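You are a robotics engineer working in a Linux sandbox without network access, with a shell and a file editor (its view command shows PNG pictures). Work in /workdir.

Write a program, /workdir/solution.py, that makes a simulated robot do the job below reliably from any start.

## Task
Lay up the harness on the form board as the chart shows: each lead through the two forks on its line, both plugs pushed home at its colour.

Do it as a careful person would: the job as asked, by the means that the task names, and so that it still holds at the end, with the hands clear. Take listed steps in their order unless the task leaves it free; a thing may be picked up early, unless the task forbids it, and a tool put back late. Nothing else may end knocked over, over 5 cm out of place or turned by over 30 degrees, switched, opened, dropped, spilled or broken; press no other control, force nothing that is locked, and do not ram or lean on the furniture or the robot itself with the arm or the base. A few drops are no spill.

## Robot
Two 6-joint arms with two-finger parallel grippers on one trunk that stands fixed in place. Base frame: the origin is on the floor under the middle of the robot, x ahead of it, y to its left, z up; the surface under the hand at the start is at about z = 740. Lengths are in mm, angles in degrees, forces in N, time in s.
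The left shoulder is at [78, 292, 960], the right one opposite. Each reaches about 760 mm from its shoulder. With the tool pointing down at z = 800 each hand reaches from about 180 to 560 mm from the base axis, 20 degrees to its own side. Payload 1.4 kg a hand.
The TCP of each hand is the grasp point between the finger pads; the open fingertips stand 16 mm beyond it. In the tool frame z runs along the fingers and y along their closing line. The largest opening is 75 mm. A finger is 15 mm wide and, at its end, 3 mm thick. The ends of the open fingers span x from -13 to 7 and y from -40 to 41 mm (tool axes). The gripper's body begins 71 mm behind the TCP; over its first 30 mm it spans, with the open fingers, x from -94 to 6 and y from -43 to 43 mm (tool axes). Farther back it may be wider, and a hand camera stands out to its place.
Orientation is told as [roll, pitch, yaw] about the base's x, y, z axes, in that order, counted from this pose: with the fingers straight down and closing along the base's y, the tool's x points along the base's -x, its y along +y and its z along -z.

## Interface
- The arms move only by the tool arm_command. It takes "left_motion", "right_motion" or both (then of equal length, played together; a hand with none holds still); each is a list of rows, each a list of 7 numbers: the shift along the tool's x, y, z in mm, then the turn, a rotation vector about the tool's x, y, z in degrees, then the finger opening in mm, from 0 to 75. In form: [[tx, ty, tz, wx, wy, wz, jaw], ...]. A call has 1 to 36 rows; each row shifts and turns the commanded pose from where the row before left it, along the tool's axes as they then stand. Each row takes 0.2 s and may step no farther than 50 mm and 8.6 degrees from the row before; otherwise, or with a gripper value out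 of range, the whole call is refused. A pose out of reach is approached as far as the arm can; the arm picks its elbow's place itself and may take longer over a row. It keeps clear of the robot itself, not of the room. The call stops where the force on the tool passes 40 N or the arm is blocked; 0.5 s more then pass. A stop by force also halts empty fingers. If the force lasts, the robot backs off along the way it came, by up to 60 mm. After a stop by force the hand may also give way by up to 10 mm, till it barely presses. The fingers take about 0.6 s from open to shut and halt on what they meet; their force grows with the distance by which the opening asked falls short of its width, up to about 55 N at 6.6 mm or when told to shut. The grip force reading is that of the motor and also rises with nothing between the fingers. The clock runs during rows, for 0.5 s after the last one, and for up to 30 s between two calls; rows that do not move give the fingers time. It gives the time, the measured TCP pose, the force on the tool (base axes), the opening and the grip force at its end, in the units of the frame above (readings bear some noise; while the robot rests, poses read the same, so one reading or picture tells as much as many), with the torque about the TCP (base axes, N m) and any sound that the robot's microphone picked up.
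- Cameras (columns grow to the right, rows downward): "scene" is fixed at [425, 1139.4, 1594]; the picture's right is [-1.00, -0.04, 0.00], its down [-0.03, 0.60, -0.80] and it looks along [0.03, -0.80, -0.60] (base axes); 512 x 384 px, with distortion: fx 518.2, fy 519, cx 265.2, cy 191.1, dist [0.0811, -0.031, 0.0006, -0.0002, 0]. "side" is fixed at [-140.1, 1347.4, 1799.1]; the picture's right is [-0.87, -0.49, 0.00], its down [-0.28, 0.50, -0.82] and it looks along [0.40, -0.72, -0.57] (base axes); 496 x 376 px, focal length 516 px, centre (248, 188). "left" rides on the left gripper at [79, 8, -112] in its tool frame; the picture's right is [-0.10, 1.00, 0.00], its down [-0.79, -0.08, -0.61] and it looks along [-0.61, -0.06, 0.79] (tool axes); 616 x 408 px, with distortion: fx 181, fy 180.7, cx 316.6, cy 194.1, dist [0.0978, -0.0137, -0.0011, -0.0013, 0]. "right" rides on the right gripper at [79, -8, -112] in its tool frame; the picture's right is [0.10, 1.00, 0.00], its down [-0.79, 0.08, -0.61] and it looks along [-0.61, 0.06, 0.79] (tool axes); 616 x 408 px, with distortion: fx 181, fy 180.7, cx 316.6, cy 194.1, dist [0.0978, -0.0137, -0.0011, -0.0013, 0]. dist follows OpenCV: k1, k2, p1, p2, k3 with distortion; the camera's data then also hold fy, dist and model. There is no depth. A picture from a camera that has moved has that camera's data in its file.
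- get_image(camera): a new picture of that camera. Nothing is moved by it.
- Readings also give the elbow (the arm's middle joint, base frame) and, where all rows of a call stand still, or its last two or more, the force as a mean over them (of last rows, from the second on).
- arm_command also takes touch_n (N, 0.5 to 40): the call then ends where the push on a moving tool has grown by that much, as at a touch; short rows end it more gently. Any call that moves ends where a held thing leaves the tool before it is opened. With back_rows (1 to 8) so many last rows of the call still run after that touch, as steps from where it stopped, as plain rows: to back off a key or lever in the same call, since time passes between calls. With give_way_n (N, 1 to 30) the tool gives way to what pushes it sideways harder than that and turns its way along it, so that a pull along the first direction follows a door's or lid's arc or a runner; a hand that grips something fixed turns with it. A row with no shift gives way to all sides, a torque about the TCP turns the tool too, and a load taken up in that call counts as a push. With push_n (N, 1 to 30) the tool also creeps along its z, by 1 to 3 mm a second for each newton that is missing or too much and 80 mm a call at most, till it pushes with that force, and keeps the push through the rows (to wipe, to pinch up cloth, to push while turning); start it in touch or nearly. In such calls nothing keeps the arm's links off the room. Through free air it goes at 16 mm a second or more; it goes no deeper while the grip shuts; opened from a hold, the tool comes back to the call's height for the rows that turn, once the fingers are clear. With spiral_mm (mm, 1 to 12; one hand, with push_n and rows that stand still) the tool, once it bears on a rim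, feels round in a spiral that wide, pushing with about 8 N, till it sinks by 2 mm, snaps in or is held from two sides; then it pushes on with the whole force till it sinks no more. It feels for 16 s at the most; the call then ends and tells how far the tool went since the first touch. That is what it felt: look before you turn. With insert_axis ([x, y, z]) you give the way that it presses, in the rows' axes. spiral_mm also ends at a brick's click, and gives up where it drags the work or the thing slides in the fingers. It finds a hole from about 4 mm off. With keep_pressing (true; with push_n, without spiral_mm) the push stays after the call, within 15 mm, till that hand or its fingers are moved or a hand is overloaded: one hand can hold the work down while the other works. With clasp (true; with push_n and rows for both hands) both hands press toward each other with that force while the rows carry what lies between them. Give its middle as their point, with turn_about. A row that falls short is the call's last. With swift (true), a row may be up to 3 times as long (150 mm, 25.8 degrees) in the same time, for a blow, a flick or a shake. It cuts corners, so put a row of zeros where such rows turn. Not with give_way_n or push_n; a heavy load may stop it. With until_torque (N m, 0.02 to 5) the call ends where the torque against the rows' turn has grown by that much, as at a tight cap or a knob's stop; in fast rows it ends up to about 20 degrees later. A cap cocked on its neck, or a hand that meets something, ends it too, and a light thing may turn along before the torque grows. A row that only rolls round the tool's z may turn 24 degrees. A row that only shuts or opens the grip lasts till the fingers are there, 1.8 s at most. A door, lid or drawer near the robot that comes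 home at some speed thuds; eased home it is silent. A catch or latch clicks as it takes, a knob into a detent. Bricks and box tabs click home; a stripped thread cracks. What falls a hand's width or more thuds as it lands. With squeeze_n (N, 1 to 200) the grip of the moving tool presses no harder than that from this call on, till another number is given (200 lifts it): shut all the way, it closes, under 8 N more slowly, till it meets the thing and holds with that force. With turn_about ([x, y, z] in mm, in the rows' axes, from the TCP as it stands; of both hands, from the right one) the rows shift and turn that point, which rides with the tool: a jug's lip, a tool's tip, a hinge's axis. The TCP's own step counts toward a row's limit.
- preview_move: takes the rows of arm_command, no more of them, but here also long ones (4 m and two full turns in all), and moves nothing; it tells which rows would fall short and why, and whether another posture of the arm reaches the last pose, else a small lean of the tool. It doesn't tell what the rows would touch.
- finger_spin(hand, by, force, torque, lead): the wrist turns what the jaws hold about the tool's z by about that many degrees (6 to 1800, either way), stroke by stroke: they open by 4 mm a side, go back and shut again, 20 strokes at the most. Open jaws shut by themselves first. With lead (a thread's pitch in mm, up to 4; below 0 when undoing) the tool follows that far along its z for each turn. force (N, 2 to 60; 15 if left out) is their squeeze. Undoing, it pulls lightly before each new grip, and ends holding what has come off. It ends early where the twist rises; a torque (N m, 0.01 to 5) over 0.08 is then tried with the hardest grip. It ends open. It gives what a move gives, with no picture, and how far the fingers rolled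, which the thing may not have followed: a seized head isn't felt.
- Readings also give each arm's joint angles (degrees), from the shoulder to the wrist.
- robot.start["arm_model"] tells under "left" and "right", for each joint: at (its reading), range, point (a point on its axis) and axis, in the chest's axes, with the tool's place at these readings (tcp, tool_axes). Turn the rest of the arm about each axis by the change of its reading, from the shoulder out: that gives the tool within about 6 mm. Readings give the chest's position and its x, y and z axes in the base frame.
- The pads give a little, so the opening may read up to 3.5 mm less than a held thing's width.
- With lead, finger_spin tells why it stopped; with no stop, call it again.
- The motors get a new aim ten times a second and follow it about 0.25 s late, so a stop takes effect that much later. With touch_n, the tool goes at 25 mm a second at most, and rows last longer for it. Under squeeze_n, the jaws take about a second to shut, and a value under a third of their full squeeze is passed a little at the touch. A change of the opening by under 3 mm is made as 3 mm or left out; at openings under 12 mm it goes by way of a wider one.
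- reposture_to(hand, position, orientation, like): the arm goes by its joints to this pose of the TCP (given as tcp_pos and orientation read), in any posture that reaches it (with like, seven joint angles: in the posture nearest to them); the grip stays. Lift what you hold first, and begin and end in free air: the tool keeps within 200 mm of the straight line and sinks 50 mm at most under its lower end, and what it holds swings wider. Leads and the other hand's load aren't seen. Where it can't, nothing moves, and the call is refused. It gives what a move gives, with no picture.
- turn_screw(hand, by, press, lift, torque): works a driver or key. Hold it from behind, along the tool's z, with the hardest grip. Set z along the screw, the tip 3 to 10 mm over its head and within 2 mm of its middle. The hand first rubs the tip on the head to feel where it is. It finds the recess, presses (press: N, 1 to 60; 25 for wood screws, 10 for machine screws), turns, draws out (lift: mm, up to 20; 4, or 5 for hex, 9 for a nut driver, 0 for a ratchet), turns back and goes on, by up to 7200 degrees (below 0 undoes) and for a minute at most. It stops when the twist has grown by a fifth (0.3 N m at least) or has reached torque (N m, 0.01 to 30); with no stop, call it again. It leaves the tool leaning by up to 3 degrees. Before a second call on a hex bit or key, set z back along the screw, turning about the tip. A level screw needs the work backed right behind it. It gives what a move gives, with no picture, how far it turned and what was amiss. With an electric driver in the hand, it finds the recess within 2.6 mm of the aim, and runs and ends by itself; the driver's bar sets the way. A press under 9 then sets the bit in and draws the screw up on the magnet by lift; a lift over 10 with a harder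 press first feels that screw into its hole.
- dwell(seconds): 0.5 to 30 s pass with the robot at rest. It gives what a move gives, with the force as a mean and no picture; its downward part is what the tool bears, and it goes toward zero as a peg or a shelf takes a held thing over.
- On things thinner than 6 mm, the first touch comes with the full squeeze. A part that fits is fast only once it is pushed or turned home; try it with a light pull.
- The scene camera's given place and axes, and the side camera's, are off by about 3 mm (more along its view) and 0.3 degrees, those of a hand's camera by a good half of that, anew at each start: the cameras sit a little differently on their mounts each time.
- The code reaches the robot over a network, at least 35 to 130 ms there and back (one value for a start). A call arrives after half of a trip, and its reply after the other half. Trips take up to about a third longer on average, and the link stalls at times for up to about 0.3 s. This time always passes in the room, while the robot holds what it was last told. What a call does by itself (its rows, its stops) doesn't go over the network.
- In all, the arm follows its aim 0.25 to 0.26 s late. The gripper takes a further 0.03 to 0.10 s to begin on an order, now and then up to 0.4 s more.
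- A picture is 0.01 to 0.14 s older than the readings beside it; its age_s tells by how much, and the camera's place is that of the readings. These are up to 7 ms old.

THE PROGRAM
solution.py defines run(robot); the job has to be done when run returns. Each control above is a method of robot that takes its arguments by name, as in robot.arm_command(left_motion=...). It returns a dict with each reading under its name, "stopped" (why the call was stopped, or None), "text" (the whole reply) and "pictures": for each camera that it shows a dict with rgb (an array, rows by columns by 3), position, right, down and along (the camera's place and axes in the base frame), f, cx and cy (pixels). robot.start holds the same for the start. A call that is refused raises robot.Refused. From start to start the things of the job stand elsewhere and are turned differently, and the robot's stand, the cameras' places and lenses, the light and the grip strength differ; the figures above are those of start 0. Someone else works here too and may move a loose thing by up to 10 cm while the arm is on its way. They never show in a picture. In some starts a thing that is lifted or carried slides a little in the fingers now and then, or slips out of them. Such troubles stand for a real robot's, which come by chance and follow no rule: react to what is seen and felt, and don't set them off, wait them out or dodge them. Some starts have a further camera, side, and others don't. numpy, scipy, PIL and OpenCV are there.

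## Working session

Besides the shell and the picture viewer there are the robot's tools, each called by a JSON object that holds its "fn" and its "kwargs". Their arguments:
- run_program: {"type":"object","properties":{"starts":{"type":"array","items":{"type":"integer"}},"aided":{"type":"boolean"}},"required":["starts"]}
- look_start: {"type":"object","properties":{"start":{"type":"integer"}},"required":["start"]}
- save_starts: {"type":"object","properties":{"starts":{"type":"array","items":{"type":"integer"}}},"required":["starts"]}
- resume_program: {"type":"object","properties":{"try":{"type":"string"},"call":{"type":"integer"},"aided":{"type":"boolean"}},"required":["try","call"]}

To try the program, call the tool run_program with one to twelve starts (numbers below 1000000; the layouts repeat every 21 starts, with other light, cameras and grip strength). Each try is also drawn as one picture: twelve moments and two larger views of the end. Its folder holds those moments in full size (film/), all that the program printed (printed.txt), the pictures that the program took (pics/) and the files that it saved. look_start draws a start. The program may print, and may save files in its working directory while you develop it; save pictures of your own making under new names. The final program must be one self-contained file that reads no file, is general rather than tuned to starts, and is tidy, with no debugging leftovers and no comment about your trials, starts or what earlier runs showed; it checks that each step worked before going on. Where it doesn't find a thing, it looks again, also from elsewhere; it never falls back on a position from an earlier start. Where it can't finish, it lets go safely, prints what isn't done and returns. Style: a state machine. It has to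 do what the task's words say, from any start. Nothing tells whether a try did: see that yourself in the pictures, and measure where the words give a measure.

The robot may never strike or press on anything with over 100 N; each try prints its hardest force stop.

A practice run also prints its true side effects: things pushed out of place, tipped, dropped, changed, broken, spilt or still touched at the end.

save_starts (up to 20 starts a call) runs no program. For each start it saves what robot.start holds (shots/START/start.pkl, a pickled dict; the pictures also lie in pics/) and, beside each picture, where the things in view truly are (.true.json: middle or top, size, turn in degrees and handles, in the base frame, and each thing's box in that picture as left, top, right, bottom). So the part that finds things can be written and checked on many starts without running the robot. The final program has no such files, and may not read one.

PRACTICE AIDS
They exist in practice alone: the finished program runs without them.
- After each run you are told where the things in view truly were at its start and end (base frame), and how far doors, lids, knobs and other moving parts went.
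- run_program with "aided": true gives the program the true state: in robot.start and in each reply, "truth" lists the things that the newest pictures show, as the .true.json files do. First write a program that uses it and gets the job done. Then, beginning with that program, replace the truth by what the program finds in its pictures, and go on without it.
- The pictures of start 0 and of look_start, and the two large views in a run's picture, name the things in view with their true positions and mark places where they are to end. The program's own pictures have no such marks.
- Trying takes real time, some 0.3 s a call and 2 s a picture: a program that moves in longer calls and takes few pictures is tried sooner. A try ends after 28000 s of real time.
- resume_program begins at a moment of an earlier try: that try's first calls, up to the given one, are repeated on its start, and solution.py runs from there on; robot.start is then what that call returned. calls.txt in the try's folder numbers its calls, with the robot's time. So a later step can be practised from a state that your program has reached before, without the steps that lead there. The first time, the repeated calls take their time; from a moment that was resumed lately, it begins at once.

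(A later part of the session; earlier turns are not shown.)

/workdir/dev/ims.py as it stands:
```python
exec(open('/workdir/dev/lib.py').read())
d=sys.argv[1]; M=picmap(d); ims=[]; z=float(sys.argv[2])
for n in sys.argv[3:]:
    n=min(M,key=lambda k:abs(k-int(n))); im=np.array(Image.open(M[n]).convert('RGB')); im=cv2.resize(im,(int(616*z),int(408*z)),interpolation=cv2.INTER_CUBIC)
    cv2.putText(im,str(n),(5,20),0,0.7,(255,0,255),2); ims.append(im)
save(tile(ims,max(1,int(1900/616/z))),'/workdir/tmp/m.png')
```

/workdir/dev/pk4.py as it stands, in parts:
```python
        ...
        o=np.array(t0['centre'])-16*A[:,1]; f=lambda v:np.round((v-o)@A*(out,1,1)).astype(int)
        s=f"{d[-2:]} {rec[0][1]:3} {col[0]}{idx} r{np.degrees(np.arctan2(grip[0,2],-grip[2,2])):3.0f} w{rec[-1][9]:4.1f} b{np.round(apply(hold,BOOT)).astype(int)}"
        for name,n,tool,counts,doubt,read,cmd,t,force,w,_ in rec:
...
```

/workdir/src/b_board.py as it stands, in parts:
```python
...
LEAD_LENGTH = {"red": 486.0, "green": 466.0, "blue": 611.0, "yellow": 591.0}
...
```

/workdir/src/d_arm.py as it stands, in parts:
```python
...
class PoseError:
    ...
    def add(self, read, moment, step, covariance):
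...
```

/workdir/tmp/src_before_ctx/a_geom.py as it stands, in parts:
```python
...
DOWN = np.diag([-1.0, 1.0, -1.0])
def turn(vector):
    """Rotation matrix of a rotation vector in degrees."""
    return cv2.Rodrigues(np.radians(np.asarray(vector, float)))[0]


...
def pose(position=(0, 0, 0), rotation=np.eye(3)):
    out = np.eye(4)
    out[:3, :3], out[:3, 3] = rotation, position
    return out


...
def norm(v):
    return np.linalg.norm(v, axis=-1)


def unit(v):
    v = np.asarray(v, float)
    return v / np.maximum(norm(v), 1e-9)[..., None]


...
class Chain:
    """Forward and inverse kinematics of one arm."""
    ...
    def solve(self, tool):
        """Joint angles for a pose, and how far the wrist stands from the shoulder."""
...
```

View /workdir/tmp/m.png

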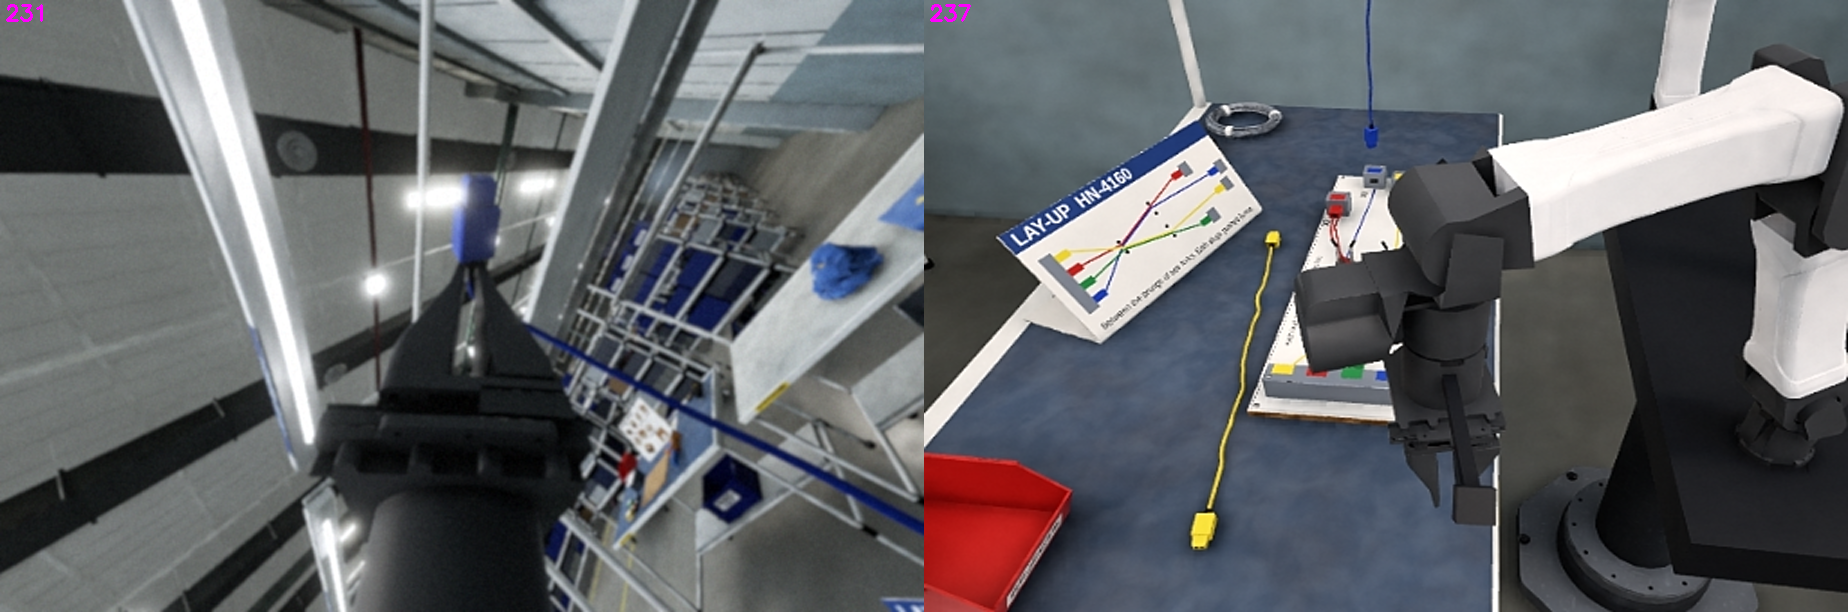

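```bash
cd /workdir; cat > dev/cmdq.py <<'E'
exec(open('/workdir/dev/lib.py').read())
np.set_printoptions(precision=1,suppress=True,linewidth=200)
L=pickle.load(open(f'/workdir/runs/{sys.argv[1]}/log.pkl','rb')); side=sys.argv[2]; a,b=int(sys.argv[3]),int(sys.argv[4])
ch=Chain([60,300 if side=='left' else -300,960],-1 if side=='left' else 1); C=None
def P(p,o): return pose(p,Rotation.from_euler('xyz',o,degrees=True).as_matrix()@DOWN)
for n,(name,kw,r) in enumerate(L,1):
    if name=='reposture_to' and kw['hand']==side: C=P(kw['position'],kw['orientation'])
    if name=='arm_command' and side+'_motion' in kw and C is not None:
        for i,row in enumerate(kw[side+'_motion']):
            C=C@pose(row[:3],turn(row[3:6]))
            if a<=n<=b and len(sys.argv)>5 and i%3==2: print('    ',i,C[:3,3],ch.solve(C)[0])
    if 'time' in r and a<=n<=b:
        print(n,name,'cmd',C[:3,3],ch.solve(C)[0],'read',np.array(r[side+'_tcp_pos']),np.delete(r[side+'_joint angles'],2),(r['stopped'] or '')[:50])
    if r.get('stopped'): C=P(r[side+'_tcp_pos'],r[side+'_orientation'])
E
python3 dev/cmdq.py 047_start39 right 226 243 v; grep -h "blocked" runs/04[3-7]*/trace.txt | sed 's/# [0-9]* //' | sed 's/row [0-9]*/row/' | sort | uniq -c; grep -l blocked runs/04[3-7]*/trace.txt
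```

```text
     2 [649.6  -0.6 811.7] [ 25.7  71.   40.4  37.7  98.9 115.5]
     5 [642.6   1.1 830.4] [ 25.8  68.   41.9  37.9  98.5 105.2]
     8 [635.4   2.1 844.8] [25.9 65.2 44.1 36.2 98.  90.4]
     11 [629.1   0.3 858.9] [26.  62.4 46.2 34.5 97.6 75.5]
     14 [624.   -4.1 872.9] [26.1 59.5 48.4 32.8 97.1 60.7]
     17 [620.6 -10.6 887.5] [26.2 56.7 50.6 31.1 96.6 45.9]
     20 [619.1 -18.5 902.9] [26.3 53.9 52.7 29.4 96.1 31. ]
     23 [619.4 -27.1 919.6] [26.4 51.1 54.9 27.7 95.6 16.2]
     26 [621.3 -36.  938. ] [26.5 48.2 57.  26.  95.2  1.3]
     29 [624.4 -44.3 958.3] [ 26.6  45.4  59.2  24.4  94.7 -13.5]
     32 [628.1 -51.6 980.6] [ 26.7  42.6  61.3  22.7  94.2 -28.3]
     35 [ 631.8  -57.3 1005. ] [ 26.8  39.8  63.5  21.   93.7 -43.2]
226 arm_command cmd [ 631.8  -57.3 1005. ] [ 26.8  39.8  63.5  21.   93.7 -43.2] read [633.  -60.8 991.6] [ 26.4  41.   63.3  21.5  93.7 -42.9] 
     2 [ 634.8  -61.2 1031. ] [ 26.9  36.9  65.6  19.3  93.3 -58. ]
     5 [ 636.2  -63.1 1058.4] [ 27.   34.1  67.8  17.6  92.8 -72.8]
     8 [ 636.8  -69.1 1087.4] [ 26.5  31.   70.1  15.8  92.4 -86.5]
     11 [ 633.8 -103.2 1123.9] [ 24.1  25.8  73.6  13.5  93.8 -88.3]
     14 [ 630.3 -138.4 1160.8] [ 21.3  21.3  75.4  11.9  94.3 -88.8]
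     17 [ 626.7 -173.6 1197.7] [ 18.2  17.8  75.6  10.9  94.4 -89.3]
     20 [ 622.9 -208.8 1240.6] [ 14.9  15.4  73.5  10.3  94.3 -89.5]
     23 [ 619.  -245.2 1272.3] [ 11.1  13.7  72.2   9.3  93.5 -89.9]
     26 [ 615.7 -290.  1287.9] [  6.6  12.3  73.4   6.5  93.5 -90.6]
     29 [ 610.6 -334.9 1315.4] [  2.   12.   71.7   4.   93.4 -91.1]
     32 [ 616.1 -380.1 1323. ] [ -2.8  14.4  69.1   1.8  93.1 -91.2]
     35 [ 613.8 -427.4 1333.7] [ -7.8  15.9  69.   -3.8  92.5 -91.6]
227 arm_command cmd [ 613.8 -427.4 1333.7] [ -7.8  15.9  69.   -3.8  92.5 -91.6] read [ 611.7 -423.9 1336.9] [ -7.5  15.4  68.6  -2.8  92.5 -91.3] 
     2 [ 609.4 -477.8 1340.7] [-13.1  18.   71.9 -16.3  91.5 -92.8]
     5 [ 603.2 -527.5 1353.5] [-18.2  22.9  69.9 -27.4  90.8 -93.2]
     8 [ 598.4 -577.6 1360.2] [-22.9  30.5  63.5 -36.1  90.7 -93.2]
     11 [ 593.8 -612.5 1363.6] [-25.8  37.2  55.7 -40.1  91.7 -92.5]
228 arm_command cmd [ 593.8 -612.5 1363.6] [-25.8  37.2  55.7 -40.1  91.7 -92.5] read [ 595.6 -608.1 1361. ] [-25.5  36.1  57.4 -39.6  91.1 -92.7] 
     2 [ 578.7 -603.2 1383.3] [-25.7  33.9  57.8 -40.4  91.6 -93.1]
     5 [ 562.3 -594.9 1404.4] [-25.6  31.2  58.8 -41.1  91.7 -93.3]
     8 [ 545.8 -586.6 1425.5] [-25.6  28.8  59.3 -41.4  91.7 -93.5]
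     11 [ 526.4 -577.  1451.7] [-25.5  26.7  58.3 -41.5  91.7 -93.7]
     14 [ 512.6 -566.8 1471.3] [-25.2  24.9  57.5 -40.7  91.8 -94. ]
     17 [ 506.3 -544.1 1474.9] [-23.5  20.7  63.1 -42.6  90.7 -93.1]
     20 [ 500.4 -515.  1474.8] [-20.8  15.8  69.8 -44.3  90.2 -92.6]
     23 [ 494.5 -486.  1474.7] [-17.9  11.4  75.2 -45.5  89.9 -92.2]
     26 [ 488.6 -457.  1474.6] [-14.7   7.6  79.8 -46.2  89.8 -92.1]
     29 [ 482.7 -428.  1474.5] [-11.2   4.3  83.5 -46.6  89.8 -92.1]
     32 [ 476.5 -399.  1474.7] [ -7.4   1.4  86.6 -46.7  90.1 -92.9]
     35 [ 470.1 -372.  1474.2] [ -3.4  -1.1  89.1 -46.7  91.2 -93.3]
229 arm_command cmd [ 470.1 -372.  1474.2] [ -3.4  -1.1  89.1 -46.7  91.2 -93.3] read [ 482.1 -377.  1465.3] [ -4.    0.1  88.6 -45.2  91.1 -93.1] stopped in row 36 (right hand): the arm was blocke
     2 [ 482.1 -377.  1465.3] [ -4.1   0.   88.6 -45.3  91.  -93.1]
230 arm_command cmd [ 482.1 -377.  1465.3] [ -4.1   0.   88.6 -45.3  91.  -93.1] read [ 482.4 -377.2 1464.9] [ -4.    0.1  88.6 -45.1  91.1 -93.1] stopped in row 4 (right hand): the arm was blocked
232 arm_command cmd [ 482.4 -377.2 1464.9] [ -4.1  -0.   88.7 -45.   91.  -93.1] read [ 482.5 -377.2 1464.9] [ -4.    0.1  88.6 -45.1  91.1 -93.1] 
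233 arm_command cmd [ 482.4 -377.2 1464.9] [ -4.1  -0.   88.7 -45.   91.  -93.1] read [ 482.5 -377.2 1464.8] [ -4.    0.1  88.6 -45.1  91.1 -93.1] 
     2 [ 482.4 -377.2 1464.9] [ -4.1  -0.   88.7 -45.   91.  -93.1]
234 arm_command cmd [ 482.4 -377.2 1464.9] [ -4.1  -0.   88.7 -45.   91.  -93.1] read [ 483.4 -377.1 1464.2] [ -4.    0.1  88.6 -44.8  91.1 -93.1] stopped in row 4 (right hand): the arm was blocked
     2 [ 483.4 -377.1 1464.2] [ -4.    0.1  88.6 -44.9  91.1 -93.2]
235 arm_command cmd [ 483.4 -377.1 1464.2] [ -4.    0.1  88.6 -44.9  91.1 -93.2] read [ 483.4 -377.1 1464.2] [ -4.    0.1  88.6 -44.8  91.1 -93.1] 
     2 [ 467.7 -373.2 1479.5] [ -3.3  -2.   87.4 -42.5  91.9 -92.8]
     5 [ 480.2 -374.  1492. ] [ -3.3   1.1  80.3 -36.9  91.9 -92.8]
236 arm_command cmd [ 480.2 -374.  1492. ] [ -3.3   1.1  80.3 -36.9  91.9 -92.8] read [ 477.5 -374.3 1490.9] [ -3.4   0.4  81.3 -37.3  91.9 -92.9] 
241 reposture_to cmd [ 480.2 -374.  1492. ] [ -3.3   1.1  80.3 -36.9  91.9 -92.8] read [ 477.5 -374.2 1491. ] [ -3.4   0.4  81.2 -37.3  91.9 -92.9] 
242 arm_command cmd [ 480.2 -374.  1492. ] [ -3.3   1.1  80.3 -36.9  91.9 -92.8] read [ 477.5 -374.2 1491.1] [ -3.4   0.4  81.2 -37.2  91.9 -92.9] 
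243 reposture_to cmd [ 477.5 -374.2 1491.1] [ -3.4   0.4  81.2 -37.3  91.9 -92.9] read [ 477.1 -374.6 1491.6] [ -3.5   0.4  81.1 -37.2  91.9 -92.9] 
      3    stopped in row (left hand): the arm was blocked (hand on something outside); the commanded pose is now the measured one [] None
      1    stopped in row (left hand): the arm was blocked; the commanded pose is now the measured one ['left hand out of reach, approached as far as the arm can: row 6 (row 6: joint 4 at its end (1 is at the shoulder); short by 7.0 mm and 2.0 degrees)'] None
     12    stopped in row (left hand): the arm was blocked; the commanded pose is now the measured one [] None
     63    stopped in row (left hand): the arm was blocked; the commanded pose is now the measured one [] snap
      1    stopped in row (right hand): the arm was blocked (hand on something outside); the commanded pose is now the measured one ['right hand out of reach, approached as far as the arm can: row 2 (row 2: the arm would meet the other arm; short by 6.0 mm and 1.0 degrees)'] None
      3    stopped in row (right hand): the arm was blocked (hand on something outside); the commanded pose is now the measured one [] None
     12    stopped in row (right hand): the arm was blocked; the commanded pose is now the measured one [] None
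      1    stopped in row (right hand): the arm was blocked; the commanded pose is now the measured one [] pop
     62    stopped in row (right hand): the arm was blocked; the commanded pose is now the measured one [] snap
runs/044_start21/trace.txt
runs/044_start22/trace.txt
runs/044_start23/trace.txt
runs/044_start24/trace.txt
runs/044_start26/trace.txt
runs/044_start29/trace.txt
runs/044_start30/trace.txt
runs/044_start31/trace.txt
runs/044_start33/trace.txt
runs/044_start39/trace.txt
runs/044_start40/trace.txt
runs/045_start11/trace.txt
runs/045_start14/trace.txt
runs/046_start25/trace.txt
runs/046_start27/trace.txt
runs/046_start28/trace.txt
runs/046_start32/trace.txt
runs/046_start34/trace.txt
runs/046_start35/trace.txt
runs/046_start36/trace.txt
runs/046_start37/trace.txt
runs/046_start38/trace.txt
runs/046_start47/trace.txt
runs/046_start60/trace.txt
runs/047_start25/trace.txt
runs/047_start26/trace.txt
runs/047_start28/trace.txt
runs/047_start32/trace.txt
runs/047_start36/trace.txt
runs/047_start39/trace.txt
runs/047_start47/trace.txt
runs/047_start57/trace.txt
runs/047_start60/trace.txt
```

```bash
cd /workdir; python3 - <<'E'
import pickle,glob,re,numpy as np
from collections import Counter
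c=Counter()
for f in sorted(glob.glob('runs/04[3-7]_*/log.pkl')):
    L=pickle.load(open(f,'rb')); T=open(f.replace('log.pkl','trace.txt')).read().split('\n')
    push={int(l.split()[0]) for l in T if ' push ' in l}
    for n,(name,kw,r) in enumerate(L,1):
        if r.get('stopped') and 'blocked' in r['stopped']:
            row=int(re.search(r'row (\d+)',r['stopped']).group(1)); m=[v for k,v in kw.items() if 'motion' in k][0]
            side='left' if 'left' in r['stopped'] else 'right'
            isp=(n in push) or (n+1 in push)
            c[(isp,row==len(m),len(m)==4)]+=1
            if not isp: print(f[5:16],n,row,len(m),side,r[side+'_tcp_pos'],r[side+'_contact_force'],r[side+'_torque'],r['stopped'][30:90])
print(c)
E
grep STATE runs/047_start28/trace.txt | cut -c1-60 | tr '\n' ';' | sed 's/STATE //g'
```

```text
044_start22 338 12 12 left [778.6, 472.9, 774.0] [-1.9, -0.9, 2.0] [-0.03, -0.06, 0.04]  the arm was blocked (hand on something outside); the comman
044_start39 236 7 7 right [630.8, -606.8, 807.5] [0.5, -1.2, -0.6] [0.02, 0.02, 0.0]  the arm was blocked; the commanded pose is now the measured
044_start39 267 3 4 right [651.0, -617.1, 780.3] [3.7, -1.8, -0.4] [0.05, 0.01, -0.02]  the arm was blocked (hand on something outside); the comman
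045_start11 38 8 8 left [785.2, 214.5, 762.5] [-1.4, 0.9, 0.9] [0.03, -0.01, -0.02] the arm was blocked (hand on something outside); the command
045_start14 38 8 8 right [789.6, -217.9, 790.1] [-4.2, -1.2, 0.9] [0.03, -0.05, -0.01]  the arm was blocked (hand on something outside); the comman
046_start32 171 3 12 right [597.1, -114.7, 790.4] [-0.8, -3.4, 1.7] [0.15, 0.03, 0.0]  the arm was blocked (hand on something outside); the comman
046_start47 398 11 11 left [772.4, 138.4, 748.1] [1.2, -0.4, -0.8] [0.0, -0.03, 0.01]  the arm was blocked (hand on something outside); the comman
047_start39 229 36 36 right [482.1, -377.0, 1465.3] [-0.9, -0.3, 0.0] [0.0, 0.03, 0.0] : the arm was blocked; the commanded pose is now the measure
047_start39 230 4 4 right [482.4, -377.2, 1464.9] [-0.4, -0.4, -0.3] [-0.04, -0.02, 0.02]  the arm was blocked; the commanded pose is now the measured
047_start39 234 4 4 right [483.4, -377.1, 1464.2] [0.0, 0.9, 0.0] [0.01, -0.01, -0.01]  the arm was blocked (hand on something outside); the comman
Counter({(True, False, False): 148, (False, True, False): 6, (False, True, True): 2, (False, False, True): 1, (False, False, False): 1})
0  find_the_board None;0  calibrate None;8  survey None;22  next_lead None;22  locate red;26  pick red;49  lift red;53  lay red;59  plug_in red;78  plug_in red;97  release red;101  inspect_plugs red;107  inspect_forks red;117  next_lead red;117  locate green;121  pick green;143  lift green;146  lay green;151  plug_in green;165  plug_in green;182  release green;186  inspect_plugs green;190  inspect_forks green;200  next_lead green;200  locate yellow;204  pick yellow;217  pick yellow;220  pick yellow;241  pick yellow;243  pick yellow;243  hoist yellow;256  locate yellow;261  pick yellow;278  lift yellow;281  lay yellow;286  plug_in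 yellow;300  plug_in yellow;316  release yellow;320  inspect_plugs yellow;325  inspect_forks yellow;336  next_lead yellow;336  locate blue;340  pick blue;363  pick blue;366  pick blue;366  hoist blue;378  locate blue;389  pick blue;401  pick blue;409  lift blue;412  lay blue;417  plug_in blue;433  plug_in blue;450  release blue;454  inspect_plugs blue;460  inspect_forks blue;471  take_stock blue;509  lift blue;512  lay blue;517  plug_in blue;557  plug_in blue;573  release blue;577  inspect_plugs blue;584  inspect_forks blue;595  next_lead blue;595  inspect_plugs red;600  next_lead red;600  inspect_plugs green;605  next_lead green;605  inspect_plugs yellow;609  next_lead yellow;609  inspect_plugs blue;614  next_lead blue;614  finish blue;
```

```bash
cd /workdir; grep -v ' ~ ' runs/047_start28/trace.txt | awk -v a=400 -v b=472 '{n=($1=="#")?$2:$1} n>=a && n<=b' | grep -v nose | grep -v sweep | cut -c1-150; python3 dev/ims.py 047_start28 1.0 411 412 414 415 419 420 463 465 467
```

```text
400 moving  [-0.5 -1.5  0.1]
401 sight bB (175, 195) 0.98  err [0.4 0.  1.1] y0 p-0 0.3
401 STATE  pick blue
401 plan bB True -10/0
403 sight bB (168, 202) 0.93  err [-0.1 -0.4  1.5] y1 p-0 0.2
405 low bB [ 0.4 -0.3 -1.5]
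409 shut bB (149, 184) 0.93 boot [2.9 0.3 8.8] [-10.2   1.6  -0.1] w 7.1 err [-0.8 -0.7  0.5] y0 p1 [0.9 0.1 0.3]
409 STATE  lift blue
411 hold bA (207, 236) 1.00 boot [3.7 0.  5.7] [ 0.4 -3.7 -5.4] w 6.4 err [ 0.4 -0.8 -0.6] y1 p-0
412 hold bB (213, 260) 0.93 boot [2.8 0.1 8.8] [-11.4   1.3   0.2] w 7.1 err [ 0.3 -0.5  1.7] y-0 p1
412 STATE  lay blue
414 hold bA (174, 213) 0.93 boot [ 3.7 -0.   5.7] [ 0.1 -3.9 -5. ] w 6.4 err [ 0.4 -0.2 -0.1] y0 p0
415 hold bB (110, 122) 0.91 boot [ 4.8 -0.7  8.9] [-11.4   2.4   1.8] w 6.2 err [-0.3  0.9 -0.5] y-2 p1
417 STATE  plug_in blue
419 hold bA (225, 272) 0.91 boot [3.6 0.1 5.7] [-0.1 -4.3 -4.5] w 6.2 err [-0.5 -0.7 -0.9] y1 p-1
425 work bA
427 work bA
429 work bA
432 push bA 28 snap [-0.5 -4.  -0.9]
433 STATE  plug_in blue
435 hold bB (125, 143) 0.86 boot [4.7 0.  8.8] [-12.2   1.5   0.1] w 6.2 err [ 0.2 -0.8  0.8] y-1 p0
441 work bB
443 moving  [-0.3 -1.5  0.3]
444 work bB
446 moving  [-0.4 -1.7 -0.1]
   # 448 stopped in row 7 (right hand): the arm was blocked; the commanded pose is now the measured one [] snap
449 push bB 28 snap [ 0.   1.9 -0.5]
450 STATE  release blue
454 STATE  inspect_plugs blue
457 seated bA (183, 208) 1.00  err [-0.3  0.2  0. ] y0 p-0 -0.4
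460 seated bB (144, 166) 1.00  err [ 0.3 -0.1 -0. ] y1 p1 0.2
460 STATE  inspect_forks blue
463 survey bA (217, 259) 0.00  err [-0.  -0.2  0. ] y0 p0
465 survey bA (155, 178) 0.00  err [-0.  -0.2  0. ] y0 p0
467 survey bA (161, 192) 0.00  err [-0.  -0.2  0. ] y0 p0
469 moving  [-1.5  0.1 -0.4]
470 survey bA (210, 245) 0.00  err [-0.  -0.2  0. ] y0 p0
471 fork  b 0.75@-2,10 0.49@-12,2
471 fork  b 0.67@-10,2 1.00@-18,8
471 STATE  take_stock blue
```

View /workdir/tmp/m.png

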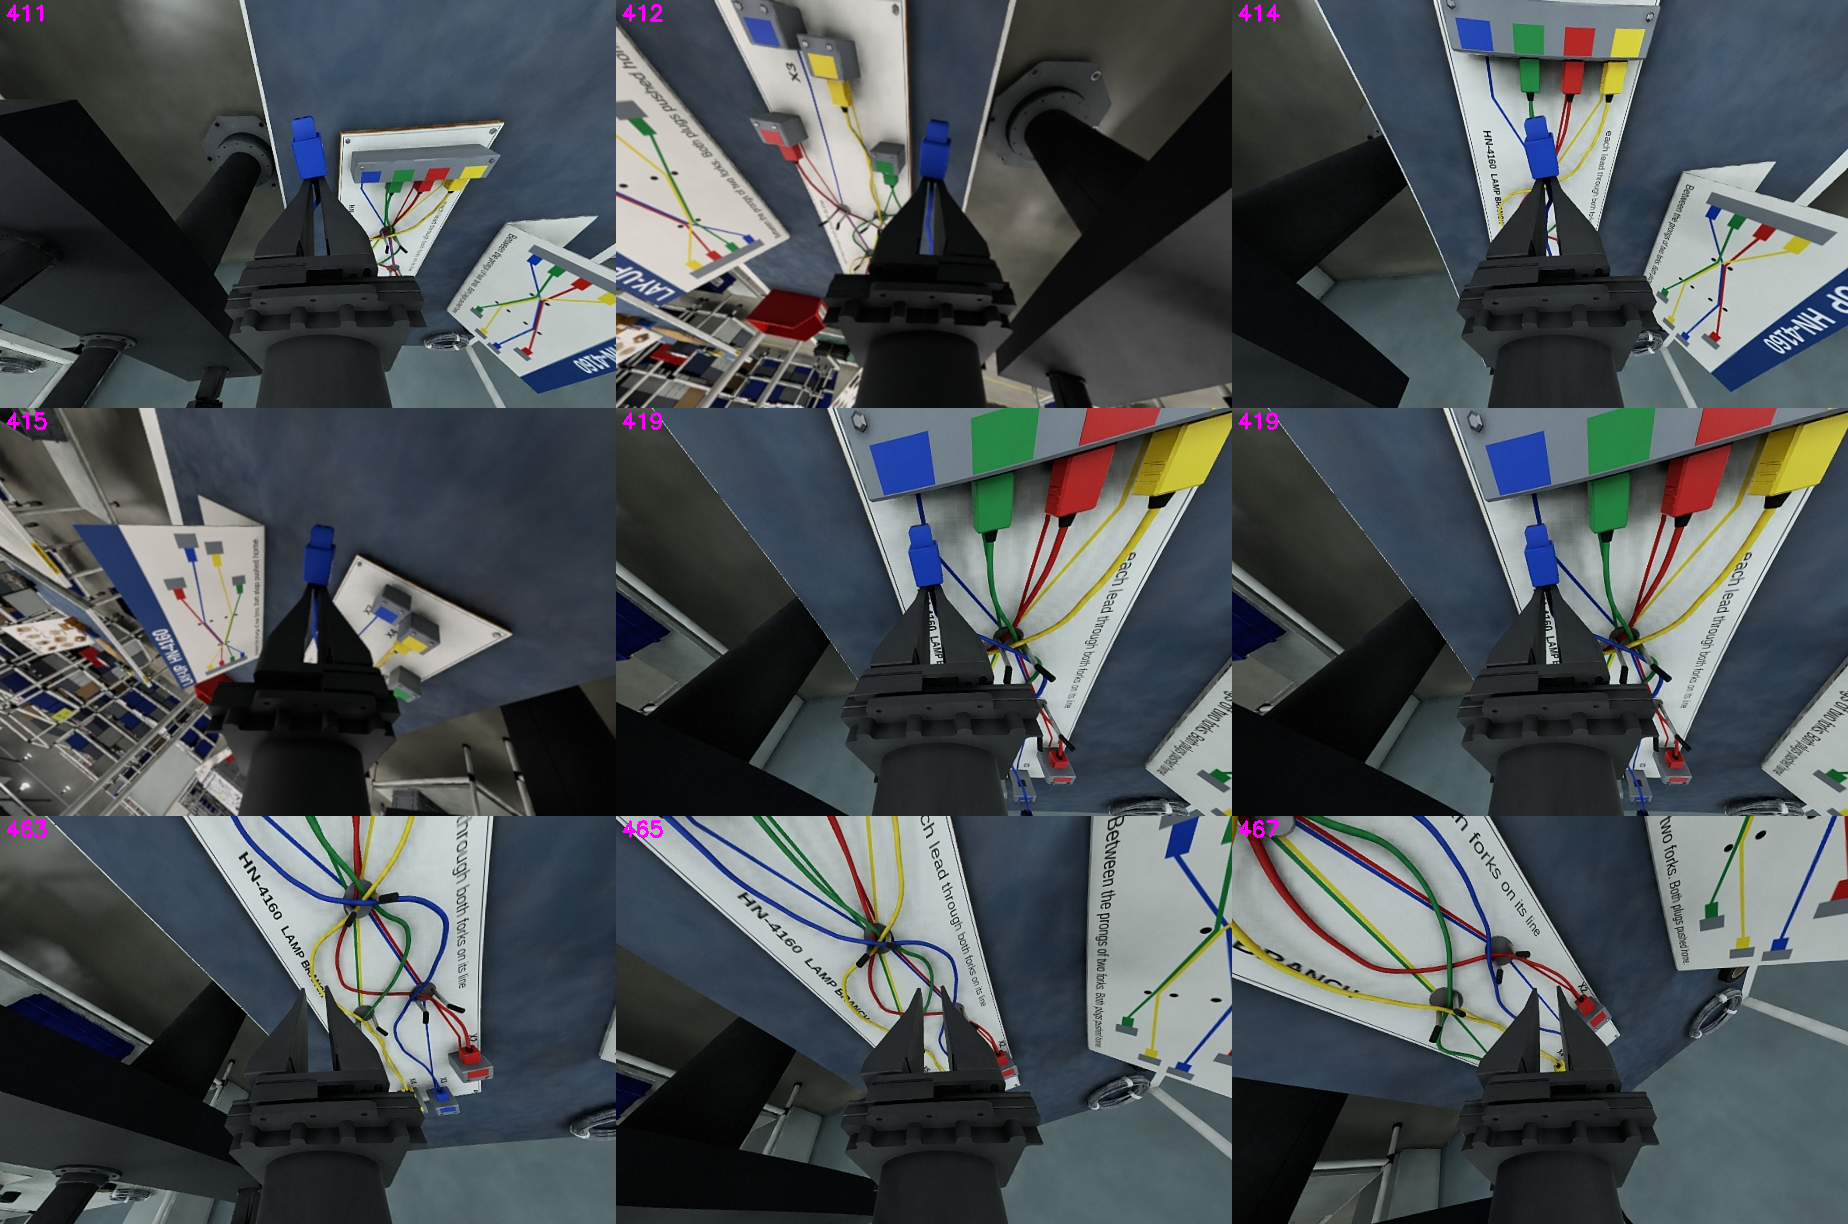

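```bash
cd /workdir; cat > dev/bow.py <<'E'
exec(open('/workdir/dev/lib.py').read())
import re
np.set_printoptions(precision=1,suppress=True,linewidth=200)
rows=[]
for f in sorted(glob.glob(f'/workdir/runs/{sys.argv[1]}_*/log.pkl')):
    L=pickle.load(open(f,'rb')); T=open(f.replace('log.pkl','trace.txt')).read().split('\n')
    hoisted=set()
    for k,l in enumerate(T):
        w=l.split()
        if 'STATE  hoist' in l: hoisted.add(w[-1])
        if 'STATE  lay' in l:
            col=w[-1]; ns=[int(x.split()[0]) for x in T[k+1:k+12] if ' hold ' in x][:2]
            if not ns: continue
            P=[];lead=None
            for n in ns:
                tr=L[n-1][2].get('truth'); tr=tr['things'] if isinstance(tr,dict) else tr
                for t in tr or []:
                    if t['name']==col+' plug' and all(norm(np.array(t['centre'])-p)>50 for p in P): P.append(np.array(t['centre'],float))
                    if t['name']==col+' lead': lead=t
            fk=[x.split(' ',2)[2].strip() for x in T[k:] if ' fork ' in x and f' {col[0]} ' in x][:2]
            if len(P)==2 and lead:
                P.sort(key=lambda p:-p[1]); u=unit(P[1]-P[0]); s=unit(np.cross(Z,u)); c=np.array(lead['centre'])-(P[0]+P[1])/2
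                rows.append((abs(c@s),f"{f[14:25]} {col[0]} {'H' if col in hoisted else ' '} span-L {norm(P[1]-P[0])-4-LEAD_LENGTH[col]:5.1f} side {c@s:5.1f} z {c[2]:5.1f} size {lead.get('size')} {fk}"))
rows.sort(reverse=True)
for r in rows[:25]+rows[-6:]: print(r[1])
print(len(rows)); 
E
python3 dev/bow.py '04[467]'
```

```text
046_start60 y H span-L -11.8 side -11.9 z -23.0 size None []
046_start60 y H span-L -12.8 side -11.8 z -21.5 size None ['y 0.19@2,44 0.80@-70,20', 'y 0.22@4,34 0.80@-52,2']
046_start60 y H span-L -12.4 side -11.0 z -28.0 size None []
046_start60 y H span-L -13.1 side -10.8 z -21.5 size None ['y 0.22@2,44 0.54@-70,24', 'y 1.00@-10,2 0.97@-12,2']
047_start28 b H span-L -11.3 side  -8.9 z -27.5 size None ['b 0.75@-2,10 0.49@-12,2', 'b 0.67@-10,2 1.00@-18,8']
047_start25 y H span-L  -9.5 side  -7.8 z -26.5 size None ['y 0.80@2,2 0.50@-32,78', 'y 1.00@-8,2 0.98@-12,2']
046_start25 y H span-L  -7.6 side  -7.6 z -22.0 size None ['y 0.80@2,16 0.64@12,2', 'y 0.99@-2,8 0.56@-12,8']
046_start28 b H span-L -14.6 side  -7.4 z -33.5 size None ['b 0.72@-2,8 0.46@18,70', 'b 0.66@-10,2 1.00@-16,6']
047_start26 y H span-L -10.8 side  -7.4 z -27.0 size None ['y 0.80@4,2 0.55@-40,68', 'y 1.00@-10,2 0.99@-12,2']
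044_start26 y H span-L -12.0 side  -6.8 z -29.5 size None ['y 0.80@4,14 0.70@12,2', 'y 1.00@-2,6 0.44@-22,58']
047_start28 y H span-L  -7.7 side  -6.7 z -25.0 size None ['y 0.77@4,6 0.46@12,2', 'y 1.00@-8,6 0.99@-12,4']
044_start22 y H span-L -10.9 side  -6.7 z -28.0 size None ['y 0.77@6,8 0.66@12,2', 'y 1.00@-8,2 0.94@-12,2']
046_start47 y H span-L  -7.9 side  -6.3 z -23.0 size None ['y 0.80@4,12 0.70@12,4', 'y 1.00@-2,6 0.40@-24,58']
046_start60 y H span-L  -8.8 side  -6.3 z -26.5 size None ['y 0.22@2,44 0.54@-70,24', 'y 1.00@-10,2 0.97@-12,2']
046_start60 y H span-L -10.3 side  -6.1 z -29.0 size None ['y 0.22@2,44 0.54@-70,24', 'y 1.00@-10,2 0.97@-12,2']
047_start28 b H span-L  -9.2 side   6.0 z -22.0 size None ['b 0.70@2,10 0.46@8,46', 'b 1.00@6,8 0.93@12,4']
046_start28 y H span-L  -8.2 side  -6.0 z -25.0 size None ['y 0.80@2,16 0.58@12,4', 'y 0.95@8,14 0.62@6,52']
044_start29 y H span-L  -7.2 side  -5.9 z -23.5 size None ['y 0.80@4,16 0.67@12,2', 'y 1.00@4,12 0.66@6,46']
046_start60 g H span-L  -9.2 side  -5.4 z -23.5 size None ['g 0.68@6,2 0.47@2,78', 'g 1.00@4,10 0.85@12,2']
047_start47 y H span-L  -7.9 side  -5.3 z -23.0 size None ['y 0.80@4,10 0.71@12,2', 'y 1.00@-2,8 0.40@-28,64']
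046_start34 y H span-L  -4.0 side  -4.1 z -18.0 size None ['y 0.80@4,2 0.49@-32,78', 'y 1.00@-10,2 0.96@-12,4']
046_start28 b H span-L -15.5 side   4.1 z -30.5 size None ['b 0.70@0,10 0.45@20,74', 'b 1.00@6,8 0.88@12,2']
046_start60 b H span-L -15.0 side  -3.5 z -35.5 size None ['b 0.74@0,4 0.40@48,66', 'b 1.00@10,4 1.00@12,2']
047_start60 b H span-L  -7.1 side  -3.3 z -25.5 size None ['b 0.80@-8,2 0.48@-12,2', 'b 0.92@-2,4 0.59@-12,18']
044_start29 r   span-L  -5.5 side   3.0 z -23.0 size None ['r 0.70@-4,4 0.45@-6,76', 'r 1.00@-6,4 0.67@-12,2']
044_start40 g   span-L  -8.9 side   0.0 z -26.0 size None ['g 0.79@-8,12 0.49@-12,2', 'g 0.77@6,6 0.49@12,14']
044_start30 r   span-L -10.5 side   0.0 z -25.5 size None ['r 0.70@-4,4 0.40@-8,46', 'r 1.00@-6,2 0.71@-12,2']
044_start29 g   span-L  -5.5 side   0.0 z -22.5 size None ['g 0.65@6,2 0.47@4,70', 'g 0.99@4,12 0.63@12,2']
044_start22 r   span-L -10.1 side   0.0 z -25.5 size None ['r 0.72@-4,2 0.45@-8,74', 'r 1.00@-6,4 0.68@-12,2']
044_start22 g   span-L -11.0 side   0.0 z -27.0 size None ['g 0.70@-6,8 0.40@-2,46', 'g 0.71@6,6 0.55@20,24']
044_start21 r   span-L -11.1 side   0.0 z -25.5 size None ['r 0.85@4,8 0.45@4,46', 'r 0.96@-2,2 0.60@-12,2']
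124
```

```bash
cd /workdir; ls runs | grep -E "start(11|14|32|35)$" | tr '\n' ' '; ls dev; python3 dev/ims.py 047_start32 1.5 10 11 16 17 19 20; python3 - <<'E'
import json,glob
for s in (11,14):
    f=sorted(glob.glob(f'/workdir/shots/{s}/pics/*scene*.true.json'))[0]
    T=json.load(open(f)); T=T['things'] if isinstance(T,dict) else T
    for t in T:
        if 'chart' in t['name'] or 'lead' in t['name'] or 'plug' in t['name']: print(s,{k:v for k,v in t.items() if k!='box'})
E
```

```text
016_start14 018_start14 029_start11 030_start11 031_start11 031_start14 032_start11 033_start14 034_start11 034_start14 035_start11 035_start14 042_start11 042_start14 043_start11 043_start14 045_start11 045_start14 046_start32 046_start35 047_start32 an1.py
an2.py
avg.py
ba.py
ba2.py
bench.py
bias.py
bias2.py
bias3.py
bias4.py
bias5.py
bias6.py
bias7.py
bow.py
calls.py
catch.py
caught.py
chartov.py
chartov2.py
chartx.py
cmd.py
cmdq.py
common.py
cross.py
cross2.py
cross3.py
cross4.py
dbg_sight.py
e10.py
e11.py
e12.py
e13.py
e14.py
e2.py
e20.py
e21.py
e22.py
e23.py
e24.py
e25.py
e26.py
e27.py
e28.py
e29.py
e3.py
e30.py
e31.py
e32.py
e33.py
e4.py
e5.py
e6.py
e7.py
e8.py
e9.py
exp.py
fk.py
flip.py
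grips.py
head.py
head2.py
ims.py
ins.py
ins2.py
jl.py
jq.py
kin.py
kin0.py
lay.py
lib.py
main.py
mk.sh
mont.py
mosaic.py
moved.py
outl.py
ov.py
parkchk.py
pk.py
pk2.py
pk3.py
pk4.py
pk5.py
plugdim.py
pov.py
pre.py
press.py
prof.py
qerr.py
rake_old.txt
ray.py
reach.py
reach2.py
refit.py
refit2.py
rel.py
rel2.py
resid.py
resight.py
seat.py
sh.py
shots
show.py
stops.py
sub.py
sweep.py
sweep2.py
tfind.py
tr.py
trace.py
tt.py
util.py
vp.py
white.py
11 {'name': 'red lead', 'centre': [384.0, 182.0, 743.0], 'corners': [[412.0, 403.0, 747.0], [412.0, 403.0, 747.0], [355.0, -40.0, 747.0], [355.0, -40.0, 747.0]], 'top_z': 747.0}
11 {'name': 'red plug', 'centre': [415.0, 425.0, 747.0], 'size': [20.0, 15.0, 48.0], 'yaw': -7.0, 'tilt': 90, 'foot_top_z': [740.0, 755.0]}
11 {'name': 'red plug', 'centre': [353.0, -62.0, 747.0], 'size': [20.0, 15.0, 48.0], 'yaw': 173.0, 'tilt': 90, 'foot_top_z': [740.0, 755.0]}
11 {'name': 'blue lead', 'centre': [750.0, -56.0, 743.0], 'corners': [[777.0, 222.0, 747.0], [777.0, 222.0, 747.0], [731.0, -339.0, 747.0], [731.0, -339.0, 747.0]], 'top_z': 748.0}
11 {'name': 'blue plug', 'centre': [773.0, 244.0, 747.0], 'size': [20.0, 15.0, 48.0], 'yaw': 12.0, 'tilt': 90, 'foot_top_z': [740.0, 755.0]}
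11 {'name': 'blue plug', 'centre': [729.0, -361.0, 747.0], 'size': [20.0, 15.0, 48.0], 'yaw': 175.0, 'tilt': 90, 'foot_top_z': [740.0, 755.0]}
11 {'name': 'yellow lead', 'centre': [678.0, 117.0, 743.0], 'corners': [[688.0, -158.0, 747.0], [668.0, 392.0, 747.0], [668.0, 392.0, 747.0], [688.0, -158.0, 747.0]], 'top_z': 747.0}
11 {'name': 'yellow plug', 'centre': [667.0, 414.0, 747.0], 'size': [20.0, 15.0, 48.0], 'yaw': 2.0, 'tilt': 90, 'foot_top_z': [740.0, 755.0]}
11 {'name': 'yellow plug', 'centre': [688.0, -180.0, 747.0], 'size': [20.0, 15.0, 48.0], 'yaw': -178.0, 'tilt': 90, 'foot_top_z': [740.0, 755.0]}
11 {'name': 'green lead', 'centre': [403.0, -213.0, 743.0], 'corners': [[421.0, -426.0, 747.0], [385.0, -1.0, 747.0], [385.0, -1.0, 747.0], [421.0, -426.0, 747.0]], 'top_z': 747.0}
11 {'name': 'green plug', 'centre': [383.0, 21.0, 747.0], 'size': [20.0, 15.0, 48.0], 'yaw': 5.0, 'tilt': 90, 'foot_top_z': [740.0, 755.0]}
11 {'name': 'green plug', 'centre': [423.0, -448.0, 747.0], 'size': [20.0, 15.0, 48.0], 'yaw': -175.0, 'tilt': 90, 'foot_top_z': [740.0, 755.0]}
14 {'name': 'red lead', 'centre': [375.0, 175.0, 743.0], 'corners': [[387.0, 397.0, 747.0], [387.0, 397.0, 747.0], [363.0, -48.0, 747.0], [363.0, -48.0, 747.0]], 'top_z': 747.0}
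14 {'name': 'red plug', 'centre': [388.0, 419.0, 747.0], 'size': [20.0, 15.0, 48.0], 'yaw': -3.0, 'tilt': 90, 'foot_top_z': [740.0, 755.0]}
14 {'name': 'red plug', 'centre': [362.0, -70.0, 747.0], 'size': [20.0, 15.0, 48.0], 'yaw': 177.0, 'tilt': 90, 'foot_top_z': [740.0, 755.0]}
14 {'name': 'blue lead', 'centre': [659.0, -89.0, 743.0], 'corners': [[652.0, -375.0, 747.0], [666.0, 196.0, 747.0], [666.0, 196.0, 747.0], [652.0, -375.0, 747.0]], 'top_z': 747.0}
14 {'name': 'blue plug', 'centre': [666.0, 218.0, 747.0], 'size': [20.0, 15.0, 48.0], 'yaw': -1.0, 'tilt': 90, 'foot_top_z': [740.0, 755.0]}
14 {'name': 'blue plug', 'centre': [652.0, -397.0, 747.0], 'size': [20.0, 15.0, 48.0], 'yaw': 179.0, 'tilt': 90, 'foot_top_z': [740.0, 755.0]}
14 {'name': 'yellow lead', 'centre': [777.0, 43.0, 743.0], 'corners': [[773.0, -228.0, 747.0], [787.0, 316.0, 747.0], [787.0, 316.0, 747.0], [773.0, -228.0, 747.0]], 'top_z': 747.0}
14 {'name': 'yellow plug', 'centre': [788.0, 338.0, 747.0], 'size': [20.0, 15.0, 48.0], 'yaw': -2.0, 'tilt': 90, 'foot_top_z': [740.0, 755.0]}
14 {'name': 'yellow plug', 'centre': [768.0, -250.0, 748.0], 'size': [20.0, 15.0, 48.0], 'yaw': 166.0, 'tilt': 90, 'foot_top_z': [740.0, 755.0]}
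14 {'name': 'green lead', 'centre': [387.0, -238.0, 743.0], 'corners': [[389.0, -451.0, 747.0], [386.0, -25.0, 747.0], [386.0, -25.0, 747.0], [389.0, -451.0, 747.0]], 'top_z': 747.0}
14 {'name': 'green plug', 'centre': [386.0, -3.0, 747.0], 'size': [20.0, 15.0, 48.0], 'yaw': 0.0, 'tilt': 90, 'foot_top_z': [740.0, 755.0]}
14 {'name': 'green plug', 'centre': [389.0, -473.0, 747.0], 'size': [20.0, 15.0, 48.0], 'yaw': -180.0, 'tilt': 90, 'foot_top_z': [740.0, 755.0]}
```

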